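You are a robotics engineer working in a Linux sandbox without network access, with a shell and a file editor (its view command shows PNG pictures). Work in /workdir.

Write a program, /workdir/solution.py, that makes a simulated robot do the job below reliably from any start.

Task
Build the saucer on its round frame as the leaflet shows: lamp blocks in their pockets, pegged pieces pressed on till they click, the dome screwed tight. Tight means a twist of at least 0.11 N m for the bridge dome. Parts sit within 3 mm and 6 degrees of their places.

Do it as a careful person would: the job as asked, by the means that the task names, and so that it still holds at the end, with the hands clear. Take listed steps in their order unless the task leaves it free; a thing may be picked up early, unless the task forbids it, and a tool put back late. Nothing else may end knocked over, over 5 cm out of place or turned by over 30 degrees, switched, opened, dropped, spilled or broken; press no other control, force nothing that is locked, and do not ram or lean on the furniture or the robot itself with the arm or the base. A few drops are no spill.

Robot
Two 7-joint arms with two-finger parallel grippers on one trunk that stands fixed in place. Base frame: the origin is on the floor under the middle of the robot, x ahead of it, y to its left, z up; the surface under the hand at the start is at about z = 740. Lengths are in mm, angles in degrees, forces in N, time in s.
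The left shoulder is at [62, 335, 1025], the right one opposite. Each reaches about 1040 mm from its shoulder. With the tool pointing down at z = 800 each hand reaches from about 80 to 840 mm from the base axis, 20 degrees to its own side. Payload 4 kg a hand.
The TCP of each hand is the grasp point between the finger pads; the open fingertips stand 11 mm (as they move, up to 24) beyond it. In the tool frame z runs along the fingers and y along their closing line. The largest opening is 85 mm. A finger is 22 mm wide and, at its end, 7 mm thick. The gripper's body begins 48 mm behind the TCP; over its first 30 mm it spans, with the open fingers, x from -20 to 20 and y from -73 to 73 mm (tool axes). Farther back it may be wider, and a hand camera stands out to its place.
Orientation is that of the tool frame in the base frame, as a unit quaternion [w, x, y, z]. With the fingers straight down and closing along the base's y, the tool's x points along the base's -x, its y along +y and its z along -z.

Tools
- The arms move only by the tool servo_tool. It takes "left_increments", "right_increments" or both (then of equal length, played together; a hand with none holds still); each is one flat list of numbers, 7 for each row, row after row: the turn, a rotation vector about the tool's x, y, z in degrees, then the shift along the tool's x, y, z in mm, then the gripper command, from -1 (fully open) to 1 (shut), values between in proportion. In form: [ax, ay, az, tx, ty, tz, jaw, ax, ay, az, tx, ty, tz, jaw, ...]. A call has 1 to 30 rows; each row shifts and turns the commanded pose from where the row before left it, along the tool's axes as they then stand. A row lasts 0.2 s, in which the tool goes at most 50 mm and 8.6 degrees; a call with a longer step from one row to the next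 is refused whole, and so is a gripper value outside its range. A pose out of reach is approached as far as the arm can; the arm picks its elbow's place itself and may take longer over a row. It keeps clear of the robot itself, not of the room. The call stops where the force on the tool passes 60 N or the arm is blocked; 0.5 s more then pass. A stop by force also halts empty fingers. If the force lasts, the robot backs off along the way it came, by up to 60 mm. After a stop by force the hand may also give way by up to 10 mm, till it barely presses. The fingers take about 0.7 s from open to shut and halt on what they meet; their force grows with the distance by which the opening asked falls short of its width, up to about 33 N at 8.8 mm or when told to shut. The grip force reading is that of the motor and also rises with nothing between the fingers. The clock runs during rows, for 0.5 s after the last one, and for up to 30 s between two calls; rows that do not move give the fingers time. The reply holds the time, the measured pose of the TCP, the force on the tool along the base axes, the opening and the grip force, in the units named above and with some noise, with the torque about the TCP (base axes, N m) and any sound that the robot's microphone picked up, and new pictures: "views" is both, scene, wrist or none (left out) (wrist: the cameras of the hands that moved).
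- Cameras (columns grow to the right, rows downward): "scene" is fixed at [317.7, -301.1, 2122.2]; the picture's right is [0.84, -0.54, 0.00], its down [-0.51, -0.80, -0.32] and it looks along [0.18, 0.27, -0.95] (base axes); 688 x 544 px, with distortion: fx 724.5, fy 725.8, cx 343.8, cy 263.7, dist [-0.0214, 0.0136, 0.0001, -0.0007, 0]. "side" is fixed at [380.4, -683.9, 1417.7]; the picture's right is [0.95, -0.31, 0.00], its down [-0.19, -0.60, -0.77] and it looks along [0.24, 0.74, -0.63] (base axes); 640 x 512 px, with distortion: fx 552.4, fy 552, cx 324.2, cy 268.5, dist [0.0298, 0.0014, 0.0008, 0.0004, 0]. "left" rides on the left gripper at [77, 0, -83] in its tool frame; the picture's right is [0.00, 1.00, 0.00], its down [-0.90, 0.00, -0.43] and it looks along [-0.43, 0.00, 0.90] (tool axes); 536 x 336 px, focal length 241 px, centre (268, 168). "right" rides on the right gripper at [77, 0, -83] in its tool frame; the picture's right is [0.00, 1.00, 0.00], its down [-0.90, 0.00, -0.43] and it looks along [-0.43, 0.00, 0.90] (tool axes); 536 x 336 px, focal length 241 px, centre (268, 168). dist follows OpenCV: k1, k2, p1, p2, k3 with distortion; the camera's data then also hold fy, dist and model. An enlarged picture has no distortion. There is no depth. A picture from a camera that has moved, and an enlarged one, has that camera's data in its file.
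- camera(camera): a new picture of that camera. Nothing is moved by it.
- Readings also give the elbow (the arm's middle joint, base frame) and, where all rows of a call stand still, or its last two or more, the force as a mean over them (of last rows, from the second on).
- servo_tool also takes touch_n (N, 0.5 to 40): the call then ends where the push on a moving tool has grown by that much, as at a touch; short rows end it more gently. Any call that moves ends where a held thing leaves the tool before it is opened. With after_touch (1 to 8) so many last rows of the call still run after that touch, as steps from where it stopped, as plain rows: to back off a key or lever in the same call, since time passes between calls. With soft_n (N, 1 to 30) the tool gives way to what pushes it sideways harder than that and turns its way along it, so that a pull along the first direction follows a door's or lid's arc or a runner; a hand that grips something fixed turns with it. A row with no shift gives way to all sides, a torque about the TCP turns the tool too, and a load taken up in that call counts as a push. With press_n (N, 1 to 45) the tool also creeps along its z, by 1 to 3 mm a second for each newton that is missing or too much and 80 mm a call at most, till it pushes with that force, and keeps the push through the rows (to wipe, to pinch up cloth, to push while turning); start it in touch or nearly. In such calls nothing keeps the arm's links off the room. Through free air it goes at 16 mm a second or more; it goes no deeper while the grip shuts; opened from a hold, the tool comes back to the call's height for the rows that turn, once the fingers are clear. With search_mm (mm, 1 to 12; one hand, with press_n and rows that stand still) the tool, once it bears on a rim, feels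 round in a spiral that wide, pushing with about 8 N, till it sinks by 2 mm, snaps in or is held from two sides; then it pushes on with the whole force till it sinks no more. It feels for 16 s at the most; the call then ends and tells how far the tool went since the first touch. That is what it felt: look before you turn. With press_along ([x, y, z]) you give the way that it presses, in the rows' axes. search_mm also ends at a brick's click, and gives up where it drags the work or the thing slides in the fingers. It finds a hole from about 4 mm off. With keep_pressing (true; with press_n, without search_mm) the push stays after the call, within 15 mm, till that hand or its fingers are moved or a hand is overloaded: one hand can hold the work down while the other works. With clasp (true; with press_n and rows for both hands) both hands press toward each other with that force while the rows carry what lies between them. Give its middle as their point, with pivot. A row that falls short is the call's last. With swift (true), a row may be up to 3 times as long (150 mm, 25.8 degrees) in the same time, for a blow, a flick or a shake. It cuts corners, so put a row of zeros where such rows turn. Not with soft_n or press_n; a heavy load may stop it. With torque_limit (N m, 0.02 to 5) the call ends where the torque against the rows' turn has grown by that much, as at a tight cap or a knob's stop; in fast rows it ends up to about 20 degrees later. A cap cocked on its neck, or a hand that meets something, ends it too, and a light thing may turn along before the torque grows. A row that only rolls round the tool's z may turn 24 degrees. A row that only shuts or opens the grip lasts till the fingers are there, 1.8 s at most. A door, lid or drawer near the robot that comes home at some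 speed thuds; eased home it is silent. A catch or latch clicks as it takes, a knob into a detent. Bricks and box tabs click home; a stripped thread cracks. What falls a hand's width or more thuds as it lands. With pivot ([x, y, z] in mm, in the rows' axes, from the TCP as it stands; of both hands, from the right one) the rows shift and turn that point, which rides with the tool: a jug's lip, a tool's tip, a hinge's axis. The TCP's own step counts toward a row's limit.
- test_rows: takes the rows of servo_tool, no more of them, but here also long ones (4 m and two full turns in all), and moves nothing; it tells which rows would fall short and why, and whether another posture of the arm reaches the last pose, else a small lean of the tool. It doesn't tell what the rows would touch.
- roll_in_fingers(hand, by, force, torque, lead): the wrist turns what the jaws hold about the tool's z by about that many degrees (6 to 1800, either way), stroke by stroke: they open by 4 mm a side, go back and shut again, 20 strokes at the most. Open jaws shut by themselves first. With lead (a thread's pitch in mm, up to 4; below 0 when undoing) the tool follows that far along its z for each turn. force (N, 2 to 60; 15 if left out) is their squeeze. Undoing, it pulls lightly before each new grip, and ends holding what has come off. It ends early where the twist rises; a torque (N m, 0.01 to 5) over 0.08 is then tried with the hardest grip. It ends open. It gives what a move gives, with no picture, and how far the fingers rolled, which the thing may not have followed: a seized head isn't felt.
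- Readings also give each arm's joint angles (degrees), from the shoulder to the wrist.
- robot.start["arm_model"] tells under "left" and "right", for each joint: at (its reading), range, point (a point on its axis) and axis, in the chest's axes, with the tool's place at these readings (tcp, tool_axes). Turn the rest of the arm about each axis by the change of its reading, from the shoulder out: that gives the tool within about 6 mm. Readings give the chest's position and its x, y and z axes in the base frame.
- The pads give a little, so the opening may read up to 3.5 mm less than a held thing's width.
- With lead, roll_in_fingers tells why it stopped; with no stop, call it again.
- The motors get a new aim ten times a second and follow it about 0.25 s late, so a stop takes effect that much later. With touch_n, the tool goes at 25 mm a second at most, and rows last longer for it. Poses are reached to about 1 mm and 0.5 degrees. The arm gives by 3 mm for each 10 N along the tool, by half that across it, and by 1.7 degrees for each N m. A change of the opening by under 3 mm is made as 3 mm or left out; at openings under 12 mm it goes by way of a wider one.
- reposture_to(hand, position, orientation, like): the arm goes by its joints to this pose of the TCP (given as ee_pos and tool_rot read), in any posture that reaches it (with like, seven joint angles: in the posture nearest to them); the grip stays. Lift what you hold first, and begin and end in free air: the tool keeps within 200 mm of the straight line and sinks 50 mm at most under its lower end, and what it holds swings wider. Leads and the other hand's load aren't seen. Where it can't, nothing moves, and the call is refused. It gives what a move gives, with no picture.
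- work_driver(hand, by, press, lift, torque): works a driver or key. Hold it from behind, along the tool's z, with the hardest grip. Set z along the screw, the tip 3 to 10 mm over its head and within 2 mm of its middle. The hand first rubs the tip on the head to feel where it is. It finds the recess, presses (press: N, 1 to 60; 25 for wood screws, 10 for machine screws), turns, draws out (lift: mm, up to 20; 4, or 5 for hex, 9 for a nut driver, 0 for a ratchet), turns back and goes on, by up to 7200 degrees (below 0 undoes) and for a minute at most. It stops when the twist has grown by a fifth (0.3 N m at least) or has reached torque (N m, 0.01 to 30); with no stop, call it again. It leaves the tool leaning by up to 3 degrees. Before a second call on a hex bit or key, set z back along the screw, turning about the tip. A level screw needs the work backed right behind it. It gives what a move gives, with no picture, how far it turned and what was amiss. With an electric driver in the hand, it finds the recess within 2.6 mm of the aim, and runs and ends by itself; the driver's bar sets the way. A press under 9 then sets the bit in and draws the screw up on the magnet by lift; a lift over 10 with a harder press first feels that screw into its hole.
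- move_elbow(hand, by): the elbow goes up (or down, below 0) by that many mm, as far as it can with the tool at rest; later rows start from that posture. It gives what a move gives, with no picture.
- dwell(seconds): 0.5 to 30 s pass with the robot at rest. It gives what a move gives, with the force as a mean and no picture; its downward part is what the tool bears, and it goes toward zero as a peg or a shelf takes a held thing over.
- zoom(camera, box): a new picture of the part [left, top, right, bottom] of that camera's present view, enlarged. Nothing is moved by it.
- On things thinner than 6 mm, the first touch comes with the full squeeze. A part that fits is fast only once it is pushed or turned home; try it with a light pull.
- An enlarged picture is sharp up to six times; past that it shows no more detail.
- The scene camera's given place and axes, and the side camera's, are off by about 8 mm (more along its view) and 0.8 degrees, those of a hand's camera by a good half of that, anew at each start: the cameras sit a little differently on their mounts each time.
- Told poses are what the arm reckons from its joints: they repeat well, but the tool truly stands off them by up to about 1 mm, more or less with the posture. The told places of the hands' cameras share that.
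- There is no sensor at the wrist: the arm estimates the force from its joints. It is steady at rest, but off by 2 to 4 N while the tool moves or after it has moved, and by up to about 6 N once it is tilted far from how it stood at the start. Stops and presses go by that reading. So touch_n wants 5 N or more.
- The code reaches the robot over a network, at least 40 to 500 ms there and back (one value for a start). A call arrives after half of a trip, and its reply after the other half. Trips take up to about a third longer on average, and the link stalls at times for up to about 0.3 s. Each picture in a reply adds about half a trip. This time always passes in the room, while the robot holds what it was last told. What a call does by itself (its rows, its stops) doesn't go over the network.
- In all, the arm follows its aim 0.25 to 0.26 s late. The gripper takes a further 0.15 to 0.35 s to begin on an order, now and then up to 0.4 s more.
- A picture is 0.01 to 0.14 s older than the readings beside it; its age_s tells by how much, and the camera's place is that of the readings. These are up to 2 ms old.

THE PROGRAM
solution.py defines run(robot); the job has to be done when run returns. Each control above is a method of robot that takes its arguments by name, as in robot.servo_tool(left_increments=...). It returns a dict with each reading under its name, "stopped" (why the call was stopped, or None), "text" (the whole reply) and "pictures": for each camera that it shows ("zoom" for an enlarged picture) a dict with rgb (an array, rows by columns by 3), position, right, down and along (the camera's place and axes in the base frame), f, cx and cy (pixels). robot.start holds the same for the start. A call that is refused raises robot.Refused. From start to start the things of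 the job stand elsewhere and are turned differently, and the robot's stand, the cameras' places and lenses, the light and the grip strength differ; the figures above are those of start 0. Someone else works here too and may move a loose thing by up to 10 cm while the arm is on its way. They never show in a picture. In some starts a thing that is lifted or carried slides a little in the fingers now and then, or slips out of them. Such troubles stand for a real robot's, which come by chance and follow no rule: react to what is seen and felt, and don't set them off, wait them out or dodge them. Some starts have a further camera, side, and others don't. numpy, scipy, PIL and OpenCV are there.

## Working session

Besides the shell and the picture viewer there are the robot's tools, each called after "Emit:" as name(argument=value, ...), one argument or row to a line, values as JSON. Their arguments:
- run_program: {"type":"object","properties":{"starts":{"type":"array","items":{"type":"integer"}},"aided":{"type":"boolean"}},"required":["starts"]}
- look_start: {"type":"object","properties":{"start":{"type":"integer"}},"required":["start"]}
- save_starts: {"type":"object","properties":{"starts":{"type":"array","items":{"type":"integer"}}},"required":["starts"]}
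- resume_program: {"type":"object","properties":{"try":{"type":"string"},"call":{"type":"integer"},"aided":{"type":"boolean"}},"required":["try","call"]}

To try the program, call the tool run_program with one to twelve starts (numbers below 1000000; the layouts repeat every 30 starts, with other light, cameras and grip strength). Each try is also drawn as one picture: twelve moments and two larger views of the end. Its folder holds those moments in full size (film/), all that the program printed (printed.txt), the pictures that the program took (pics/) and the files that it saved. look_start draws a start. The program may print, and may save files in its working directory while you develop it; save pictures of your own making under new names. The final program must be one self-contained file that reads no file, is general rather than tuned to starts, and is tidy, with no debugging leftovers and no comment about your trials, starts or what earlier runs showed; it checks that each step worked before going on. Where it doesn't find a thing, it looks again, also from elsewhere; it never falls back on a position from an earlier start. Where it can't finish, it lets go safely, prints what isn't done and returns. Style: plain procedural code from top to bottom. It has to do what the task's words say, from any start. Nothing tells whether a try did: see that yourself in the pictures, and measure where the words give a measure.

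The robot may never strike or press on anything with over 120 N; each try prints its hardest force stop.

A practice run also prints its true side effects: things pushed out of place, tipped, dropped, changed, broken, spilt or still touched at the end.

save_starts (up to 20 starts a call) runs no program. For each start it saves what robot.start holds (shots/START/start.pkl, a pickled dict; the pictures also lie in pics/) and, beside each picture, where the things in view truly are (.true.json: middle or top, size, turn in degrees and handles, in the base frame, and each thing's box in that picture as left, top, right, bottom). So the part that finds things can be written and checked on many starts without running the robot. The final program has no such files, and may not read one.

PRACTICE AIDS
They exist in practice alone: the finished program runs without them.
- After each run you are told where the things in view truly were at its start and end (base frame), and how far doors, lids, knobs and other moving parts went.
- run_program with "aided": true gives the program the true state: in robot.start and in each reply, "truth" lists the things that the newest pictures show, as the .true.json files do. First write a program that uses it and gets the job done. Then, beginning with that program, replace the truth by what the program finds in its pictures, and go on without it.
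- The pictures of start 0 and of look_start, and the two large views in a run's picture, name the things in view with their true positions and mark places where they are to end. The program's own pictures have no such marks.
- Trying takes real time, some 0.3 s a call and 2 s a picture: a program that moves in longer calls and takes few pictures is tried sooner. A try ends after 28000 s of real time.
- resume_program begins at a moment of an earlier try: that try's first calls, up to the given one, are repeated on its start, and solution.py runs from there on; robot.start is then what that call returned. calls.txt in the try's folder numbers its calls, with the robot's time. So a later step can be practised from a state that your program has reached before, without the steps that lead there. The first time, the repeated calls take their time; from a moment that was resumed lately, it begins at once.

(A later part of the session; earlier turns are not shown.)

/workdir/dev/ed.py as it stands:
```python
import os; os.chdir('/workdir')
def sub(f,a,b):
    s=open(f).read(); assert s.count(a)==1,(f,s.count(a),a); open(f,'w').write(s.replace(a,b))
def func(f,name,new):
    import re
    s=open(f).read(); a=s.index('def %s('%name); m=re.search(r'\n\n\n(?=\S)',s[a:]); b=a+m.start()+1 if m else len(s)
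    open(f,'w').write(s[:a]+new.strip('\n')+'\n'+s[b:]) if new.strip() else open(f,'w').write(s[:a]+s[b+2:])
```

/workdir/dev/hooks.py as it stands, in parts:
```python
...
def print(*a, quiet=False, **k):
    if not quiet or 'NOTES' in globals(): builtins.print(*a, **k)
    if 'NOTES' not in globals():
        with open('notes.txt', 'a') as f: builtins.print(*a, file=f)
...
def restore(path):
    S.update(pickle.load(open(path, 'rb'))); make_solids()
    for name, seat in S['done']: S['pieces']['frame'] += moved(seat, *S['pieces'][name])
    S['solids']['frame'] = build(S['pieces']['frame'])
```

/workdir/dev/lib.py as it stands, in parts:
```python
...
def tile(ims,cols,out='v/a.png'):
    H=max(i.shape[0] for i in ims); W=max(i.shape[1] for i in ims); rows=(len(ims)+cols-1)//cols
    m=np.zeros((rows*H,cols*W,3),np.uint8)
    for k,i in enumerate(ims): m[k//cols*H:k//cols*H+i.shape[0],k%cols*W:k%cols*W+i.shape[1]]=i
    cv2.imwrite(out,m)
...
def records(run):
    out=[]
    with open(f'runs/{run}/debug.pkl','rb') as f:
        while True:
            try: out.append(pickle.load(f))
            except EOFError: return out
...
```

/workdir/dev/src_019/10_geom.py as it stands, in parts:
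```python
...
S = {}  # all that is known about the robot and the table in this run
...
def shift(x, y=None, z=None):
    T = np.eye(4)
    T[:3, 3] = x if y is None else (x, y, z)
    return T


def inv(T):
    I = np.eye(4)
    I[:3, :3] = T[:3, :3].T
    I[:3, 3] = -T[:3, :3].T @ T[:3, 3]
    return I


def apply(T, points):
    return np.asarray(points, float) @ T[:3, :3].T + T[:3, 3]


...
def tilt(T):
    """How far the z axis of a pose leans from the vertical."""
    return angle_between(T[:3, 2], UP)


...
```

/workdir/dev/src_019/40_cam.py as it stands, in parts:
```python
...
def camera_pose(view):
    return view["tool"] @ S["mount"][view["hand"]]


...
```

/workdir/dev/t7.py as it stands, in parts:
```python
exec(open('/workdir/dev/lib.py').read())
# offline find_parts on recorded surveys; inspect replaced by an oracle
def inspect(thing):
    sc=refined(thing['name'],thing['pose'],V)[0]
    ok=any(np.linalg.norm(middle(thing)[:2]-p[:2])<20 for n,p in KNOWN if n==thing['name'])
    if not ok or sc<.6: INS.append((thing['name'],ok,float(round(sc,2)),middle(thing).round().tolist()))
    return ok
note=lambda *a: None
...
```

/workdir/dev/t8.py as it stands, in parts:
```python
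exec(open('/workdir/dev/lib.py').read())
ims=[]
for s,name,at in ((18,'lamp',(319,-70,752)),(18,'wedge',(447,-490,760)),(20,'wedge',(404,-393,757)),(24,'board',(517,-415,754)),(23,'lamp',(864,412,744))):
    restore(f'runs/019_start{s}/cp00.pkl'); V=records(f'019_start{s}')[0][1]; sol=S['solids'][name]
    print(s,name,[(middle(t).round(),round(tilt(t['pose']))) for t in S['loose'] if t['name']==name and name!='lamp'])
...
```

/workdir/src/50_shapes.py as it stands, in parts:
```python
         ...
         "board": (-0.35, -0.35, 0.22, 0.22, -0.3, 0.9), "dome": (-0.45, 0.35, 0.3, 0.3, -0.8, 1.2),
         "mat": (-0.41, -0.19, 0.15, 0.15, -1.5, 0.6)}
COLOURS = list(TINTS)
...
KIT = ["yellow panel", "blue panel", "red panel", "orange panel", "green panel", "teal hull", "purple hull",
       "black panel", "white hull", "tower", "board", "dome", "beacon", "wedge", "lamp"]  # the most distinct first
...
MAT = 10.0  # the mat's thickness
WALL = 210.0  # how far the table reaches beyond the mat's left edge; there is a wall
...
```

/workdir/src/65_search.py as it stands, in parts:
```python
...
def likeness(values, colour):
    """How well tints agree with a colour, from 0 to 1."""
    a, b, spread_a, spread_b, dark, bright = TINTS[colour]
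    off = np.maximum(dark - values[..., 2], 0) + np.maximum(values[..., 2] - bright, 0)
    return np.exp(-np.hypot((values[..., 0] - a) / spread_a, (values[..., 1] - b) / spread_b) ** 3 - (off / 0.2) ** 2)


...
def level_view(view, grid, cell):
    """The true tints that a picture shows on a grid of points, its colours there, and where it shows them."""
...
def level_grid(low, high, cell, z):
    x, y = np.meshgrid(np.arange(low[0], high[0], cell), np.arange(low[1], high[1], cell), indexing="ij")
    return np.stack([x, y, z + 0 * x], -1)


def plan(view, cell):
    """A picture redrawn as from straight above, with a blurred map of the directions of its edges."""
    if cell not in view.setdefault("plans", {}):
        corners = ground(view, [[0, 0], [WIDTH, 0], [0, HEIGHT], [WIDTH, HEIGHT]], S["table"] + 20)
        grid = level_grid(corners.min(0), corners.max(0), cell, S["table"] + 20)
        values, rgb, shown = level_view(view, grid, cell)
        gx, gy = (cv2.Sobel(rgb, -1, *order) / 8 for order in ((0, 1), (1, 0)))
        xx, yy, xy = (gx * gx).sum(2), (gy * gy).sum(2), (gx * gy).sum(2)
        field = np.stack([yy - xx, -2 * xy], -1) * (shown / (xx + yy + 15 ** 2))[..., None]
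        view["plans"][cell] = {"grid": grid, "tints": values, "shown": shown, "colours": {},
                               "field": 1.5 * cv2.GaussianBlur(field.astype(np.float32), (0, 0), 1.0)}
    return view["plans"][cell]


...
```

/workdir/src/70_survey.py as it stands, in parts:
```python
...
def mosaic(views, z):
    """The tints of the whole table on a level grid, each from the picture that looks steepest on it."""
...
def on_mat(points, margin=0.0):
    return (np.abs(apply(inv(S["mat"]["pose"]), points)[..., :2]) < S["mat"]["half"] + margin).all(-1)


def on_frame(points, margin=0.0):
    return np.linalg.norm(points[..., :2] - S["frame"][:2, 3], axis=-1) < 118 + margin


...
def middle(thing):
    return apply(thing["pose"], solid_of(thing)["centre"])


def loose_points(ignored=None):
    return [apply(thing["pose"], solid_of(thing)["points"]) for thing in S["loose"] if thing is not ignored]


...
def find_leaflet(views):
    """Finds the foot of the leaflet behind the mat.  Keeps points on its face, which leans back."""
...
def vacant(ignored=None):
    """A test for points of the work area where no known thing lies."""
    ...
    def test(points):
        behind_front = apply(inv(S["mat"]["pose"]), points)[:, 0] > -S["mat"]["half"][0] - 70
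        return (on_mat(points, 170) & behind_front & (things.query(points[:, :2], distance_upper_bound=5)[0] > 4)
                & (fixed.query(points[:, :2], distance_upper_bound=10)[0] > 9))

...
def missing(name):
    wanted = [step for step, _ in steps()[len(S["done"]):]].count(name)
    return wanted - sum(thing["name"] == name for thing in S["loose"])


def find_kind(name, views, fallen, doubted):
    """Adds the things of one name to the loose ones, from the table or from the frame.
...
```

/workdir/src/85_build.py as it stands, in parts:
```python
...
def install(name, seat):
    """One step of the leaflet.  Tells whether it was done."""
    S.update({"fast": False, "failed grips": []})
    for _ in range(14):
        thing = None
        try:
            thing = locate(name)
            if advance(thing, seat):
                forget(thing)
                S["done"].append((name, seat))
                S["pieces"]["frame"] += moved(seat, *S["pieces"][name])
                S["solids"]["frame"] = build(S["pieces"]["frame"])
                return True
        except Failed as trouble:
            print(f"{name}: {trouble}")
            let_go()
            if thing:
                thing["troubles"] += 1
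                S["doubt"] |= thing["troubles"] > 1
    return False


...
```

View /workdir/v/a.png

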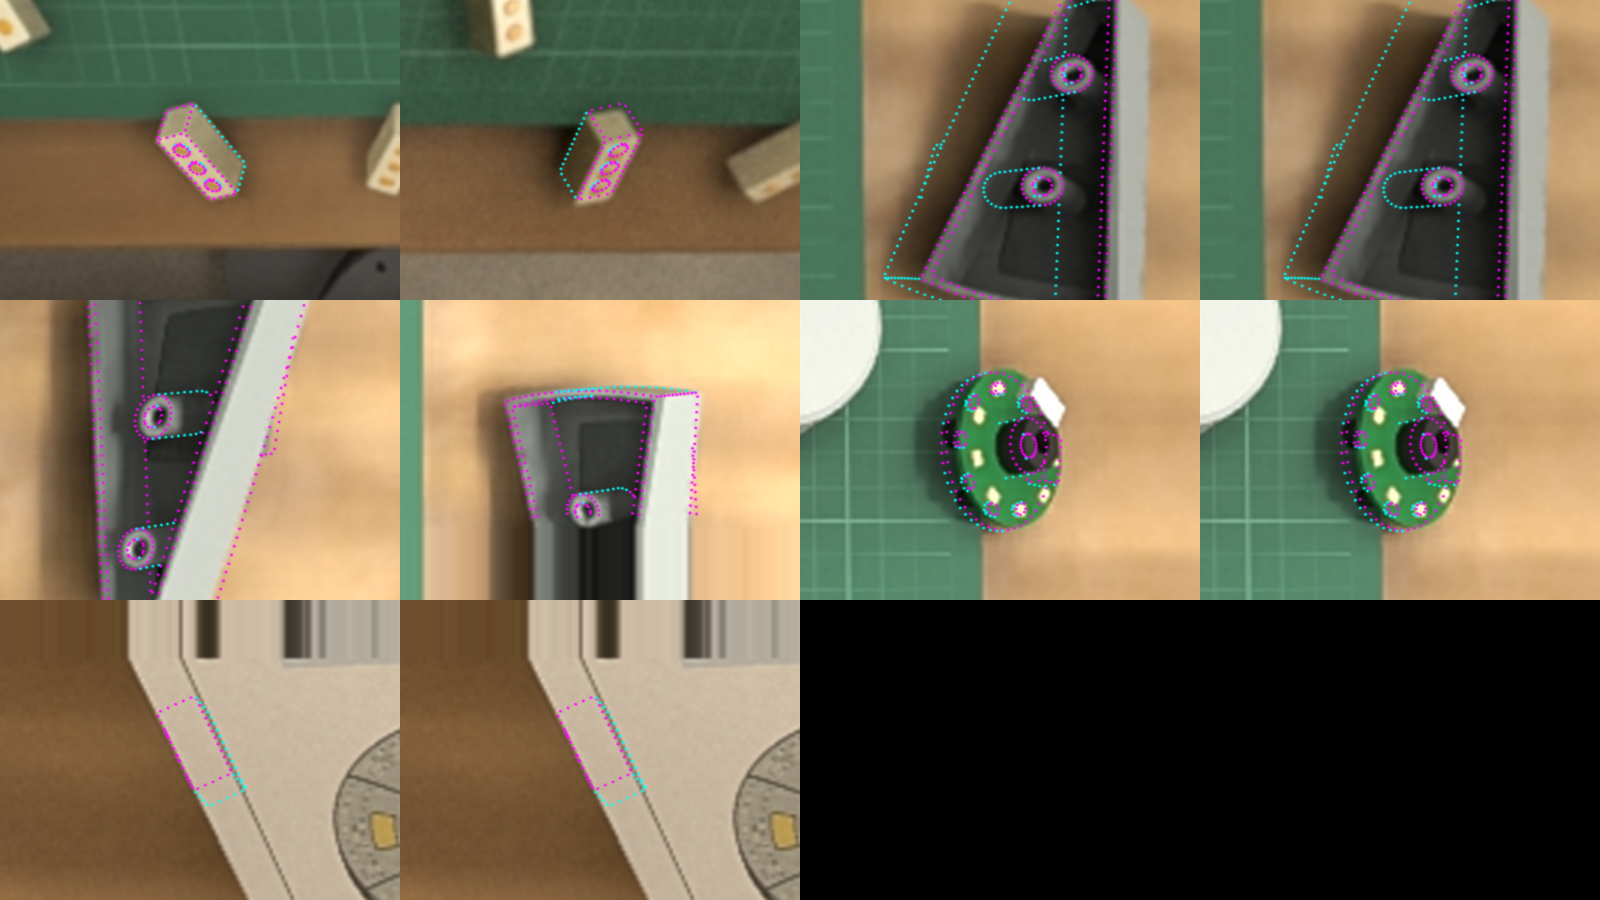

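```bash
cd /workdir/dev && export OMP_NUM_THREADS=1 OPENBLAS_NUM_THREADS=1 && cat > t9.py <<'E'
exec(open('/workdir/dev/lib.py').read())
def covered(view, grid, points, margin):
    eye, z = camera_pose(view)[:3, 3], grid[0, 0, 2]
    points = points[points[:, 2] < eye[2] - 40]
    cells = (eye + (points - eye) * (eye[2] - z) / (eye[2] - points[:, 2:]) - grid[0, 0]) / (grid[1, 0, 0] - grid[0, 0, 0])
    mask = np.zeros(grid.shape[:2], np.uint8)
    if len(cells):
        outline = cv2.convexHull(np.round(cells[:, 1::-1]).astype(np.int32))
        cv2.polylines(cv2.fillConvexPoly(mask, outline, 1), [outline], True, 1, margin)
    return mask > 0
ims=[]
for s in (0,5,15,18,20,21,22,23,24,28,29):
    restore(f'runs/019_start{s}/cp00.pkl')
    V=records(f'019_start{s}')[0][1]; find_leaflet(V)
    S['loose']=[t for t in S['loose'] if t['name'] not in ('board','beacon','dome') and not on_frame(middle(t))][:-1]
    grid=level_grid((200,-680),(1000,680),2.0,S['table']+10)
    im=np.zeros(grid.shape,np.uint8); nearest=np.full(grid.shape[:2],np.inf); odd=np.zeros(grid.shape[:2],bool)
    values=mosaic(V,S['table']+10)[1]
    wood=np.median(values[on_mat(grid,60)&~on_mat(grid,10)&(values[...,0]<5)],0); print(s,wood)
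    for view in V:
        seen,rgb,shown=level_view(view,grid,2.0)
        off=np.where(shown,np.linalg.norm(grid-camera_pose(view)[:3,3],axis=2),np.inf)
        m=(likeness(seen,'mat')<.05)&(np.hypot(*(seen-wood)[...,:2].transpose(2,0,1))>.25)
        for pts in loose_points()+[S['leaflet'],apply(S['frame'],S['solids']['frame']['points'])]: m&=~covered(view,grid,pts,8)
        im[off<nearest]=rgb[off<nearest][:,::-1]; odd[off<nearest]=m[off<nearest]; nearest=np.minimum(off,nearest)
    odd&=vacant()(grid.reshape(-1,3)).reshape(odd.shape)
    odd=ndimage.binary_opening(odd,np.ones((3,3)))
    im[ndimage.binary_dilation(odd,iterations=2)&~odd]=(255,0,255)
    im=im[::-1,::-1].copy(); cv2.putText(im,str(s),(3,15),0,.5,(255,255,255),2)
    ims.append(cv2.resize(im,None,fx=.75,fy=.75))
tile(ims,3)
E
python3 t9.py
```

```text
0 [ 0.25 -0.34  0.42]
5 [ 0.25 -0.32  0.43]
15 [ 0.25 -0.33  0.42]
18 [ 0.25 -0.32  0.35]
20 [ 0.24 -0.31  0.34]
21 [ 0.24 -0.32  0.36]
22 [ 0.25 -0.32  0.42]
23 [ 0.25 -0.32  0.4 ]
24 [ 0.25 -0.31  0.35]
28 [ 0.24 -0.31  0.37]
29 [ 0.25 -0.33  0.44]
```

View /workdir/v/a.png

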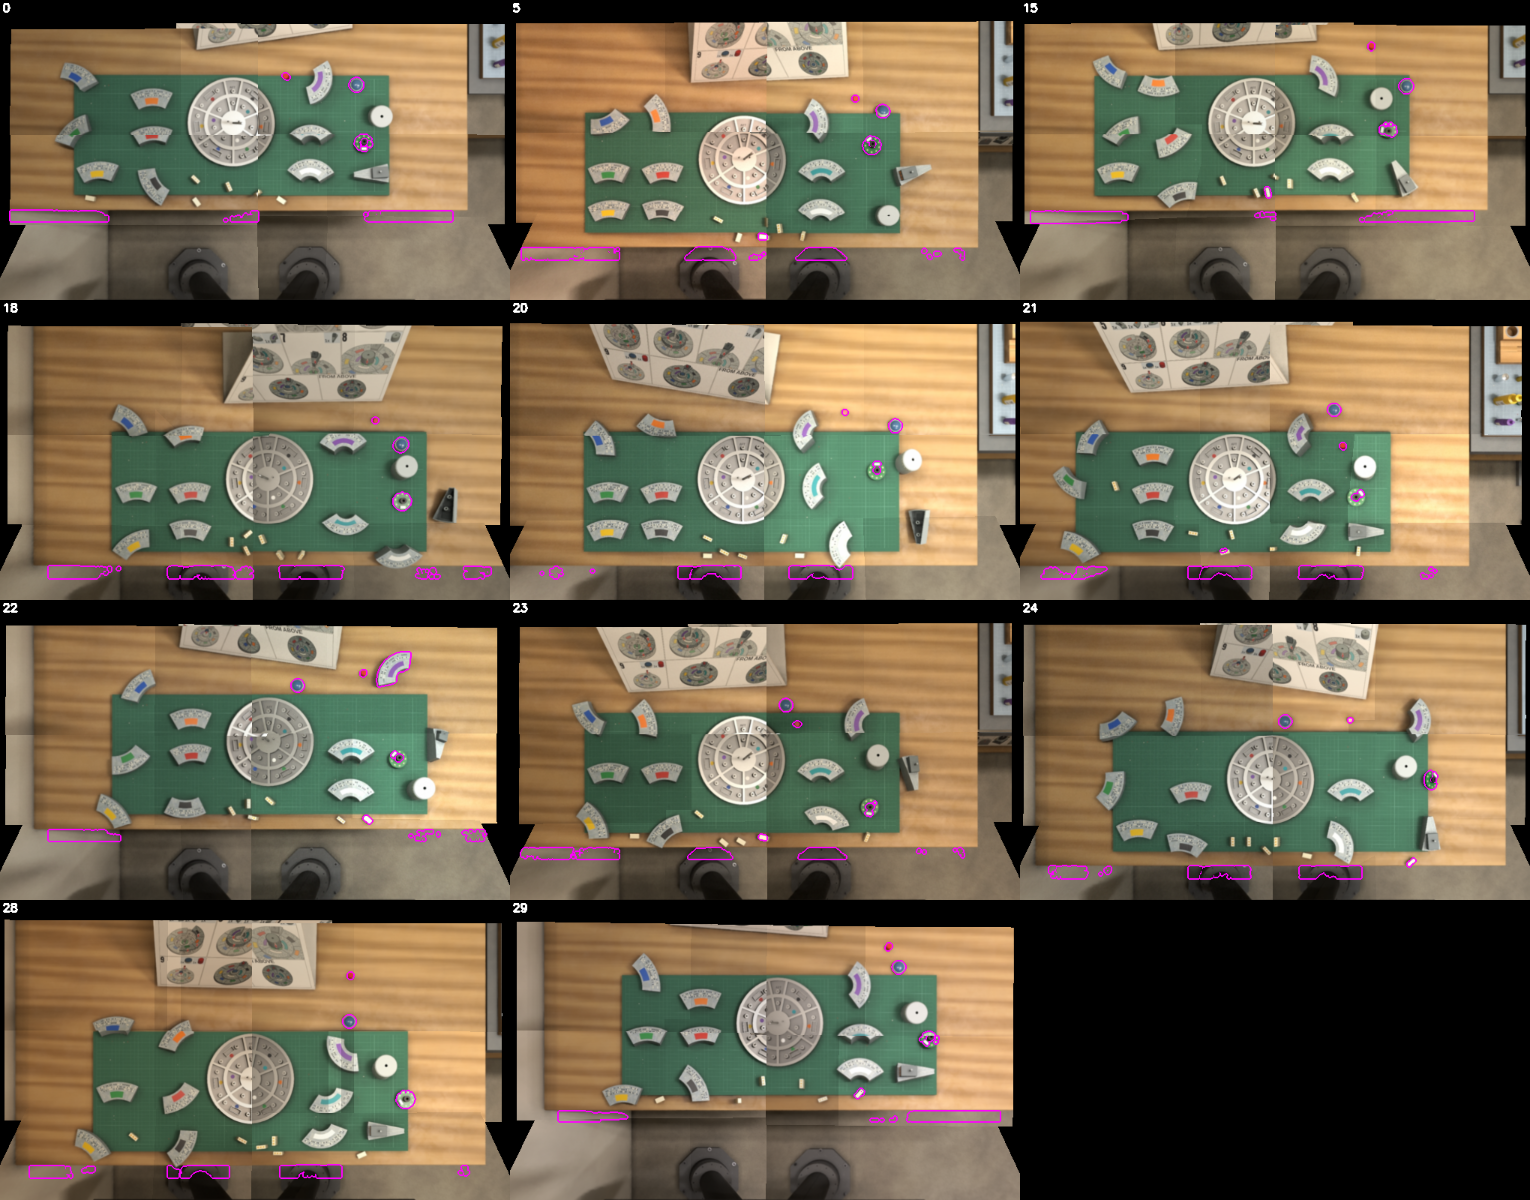

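```bash
cd /workdir && python3 - <<'E'
exec(open('/workdir/dev/ed.py').read())
f='src/65_search.py'
sub(f,'''def plan(view, cell):''','''def covered(view, grid, points):
    """Where a thing, given by some points, and a margin around it hide a level grid from a camera."""
    eye, corner = camera_pose(view)[:3, 3], grid[0, 0]
    points = points[points[:, 2] < eye[2] - 40]
    cell, mask = grid[1, 0, 0] - corner[0], np.zeros(grid.shape[:2], np.uint8)
    if len(points):
        cells = (eye + (points - eye) * (eye[2] - corner[2]) / (eye[2] - points[:, 2:]) - corner) / cell
        outline = cv2.convexHull(np.round(cells[:, 1::-1]).astype(np.int32))
        cv2.polylines(cv2.fillConvexPoly(mask, outline, 1), [outline], True, 1, int(16 / cell))
    return mask > 0


def plan(view, cell):''')
sub(f,'''        values, rgb, shown = level_view(view, grid, cell)
        gx, gy''','''        values, rgb, shown = level_view(view, grid, cell)
        shown &= ~covered(view, grid, S["leaflet"])
        gx, gy''')
sub('src/50_shapes.py','''"mat": (-0.41, -0.19, 0.15, 0.15, -1.5, 0.6)}''','''"mat": (-0.41, -0.19, 0.15, 0.15, -1.5, 0.6), "wood": (0.25, -0.32, 0.18, 0.18, -3, 3)}''')
f='src/70_survey.py'
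func(f,'mosaic','''
def mosaic(views, z, hidden=()):
    """The tints of the whole table on a level grid, each from the picture that looks steepest on it.

    What no picture shows, and things given by their points, look like the mat.
    """
    grid = level_grid((200, -720), (1000, 720), 2.0, z)
    values, nearest = np.full(grid.shape, np.nan, np.float32), np.full(grid.shape[:2], np.inf)
    for view in views:
        seen, _, shown = level_view(view, grid, 2.0)
        for points in hidden:
            seen[covered(view, grid, points)] = np.nan
        off = np.where(shown, np.linalg.norm(grid - camera_pose(view)[:3, 3], axis=2), np.inf)
        values[off < nearest] = seen[off < nearest]
        nearest = np.minimum(off, nearest)
    return grid, values
'''.replace("What no picture shows, and things given by their points, look like the mat.","What no picture shows is left blank, and so are hidden things, each given by its points."))
sub(f,'''[:, 0] > -S["mat"]["half"][0] - 70
        return (on_mat(points, 170)''','''[:, 0] > -S["mat"]["half"][0] - 60
        return (on_mat(points, WALL - 10)''')
func(f,'find_parts','''
def odd_places(views):
    """The middles of the patches that are neither mat nor table nor a known thing, the largest first."""
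    known = loose_points() + [S["leaflet"], apply(S["frame"], S["solids"]["frame"]["points"])]
    grid, values = mosaic(views, S["table"] + MAT, known)
    odd = (likeness(values, "mat") < 0.05) & (likeness(values, "wood") < 0.05) & on_mat(grid, WALL - 25)
    odd &= apply(inv(S["mat"]["pose"]), grid)[..., 0] > -S["mat"]["half"][0] - 30
    labels, count = ndimage.label(ndimage.binary_closing(ndimage.binary_opening(odd, np.ones((3, 3))), iterations=5))
    patches = sorted((grid[labels == label + 1] for label in range(count)), key=len, reverse=True)
    return [patch.mean(0) for patch in patches]


def find_parts(views):
    """Makes the list of loose things anew: by their shapes, then at odd patches, and last on the frame."""
    S["loose"], doubted = [], {name: [] for name in KIT}
    for name in 2 * KIT:
        if missing(name):
            find_kind(name, views, False, doubted[name])
    for place, name in itertools.product(odd_places(views)[:4], KIT):
        thing = {"name": name, "pose": shift(place - S["solids"][name]["centre"]), "troubles": 0}
        if missing(name) and vacant()(place[None])[0] and inspect(thing):
            S["loose"].append(thing)
            note("found at odd place", name, middle(thing), tilt(thing["pose"]))  # dev
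    for name in KIT:
        if missing(name):
            find_kind(name, views, True, doubted[name])
''')
f='src/85_build.py'
sub(f,'''    for _ in range(14):
        thing = None
        try:''','''    chances = 16
    while chances > 0:
        thing = None
        chances -= 1
        try:''')
sub(f,'''                S["doubt"] |= thing["troubles"] > 1
''','''                S["doubt"] |= thing["troubles"] % 3 == 0
            else:
                chances -= 4
''')
E
cd dev; export OMP_NUM_THREADS=1 OPENBLAS_NUM_THREADS=1; (python3 t7.py 019_start{18,24,0} > /tmp/a.txt 2>&1 &  python3 t7.py 019_start{20,22,23} > /tmp/b.txt 2>&1; wait); cat /tmp/a.txt /tmp/b.txt; cd ..; ./mk.sh
```

```text
019_start18 20 20 16 [('wedge', True, 0.47, [447.0, -490.0, 760.0]), ('lamp', False, 0.56, [283.0, 506.0, 744.0]), ('lamp', True, 0.41, [352.0, 57.0, 761.0])] []
   new lamp [352.  57. 761.] 93
019_start24 19 20 18 [('board', True, 0.38, [519.0, -416.0, 749.0])] []
019_start0 20 20 17 [] []
019_start20 20 20 20 [('wedge', False, 0.59, [404.0, -393.0, 757.0]), ('wedge', False, 0.41, [294.0, -210.0, 760.0]), ('wedge', True, 0.41, [399.0, -415.0, 749.0])] []
019_start22 18 20 17 [] []
019_start23 20 20 16 [] []
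2178 solution.py
```

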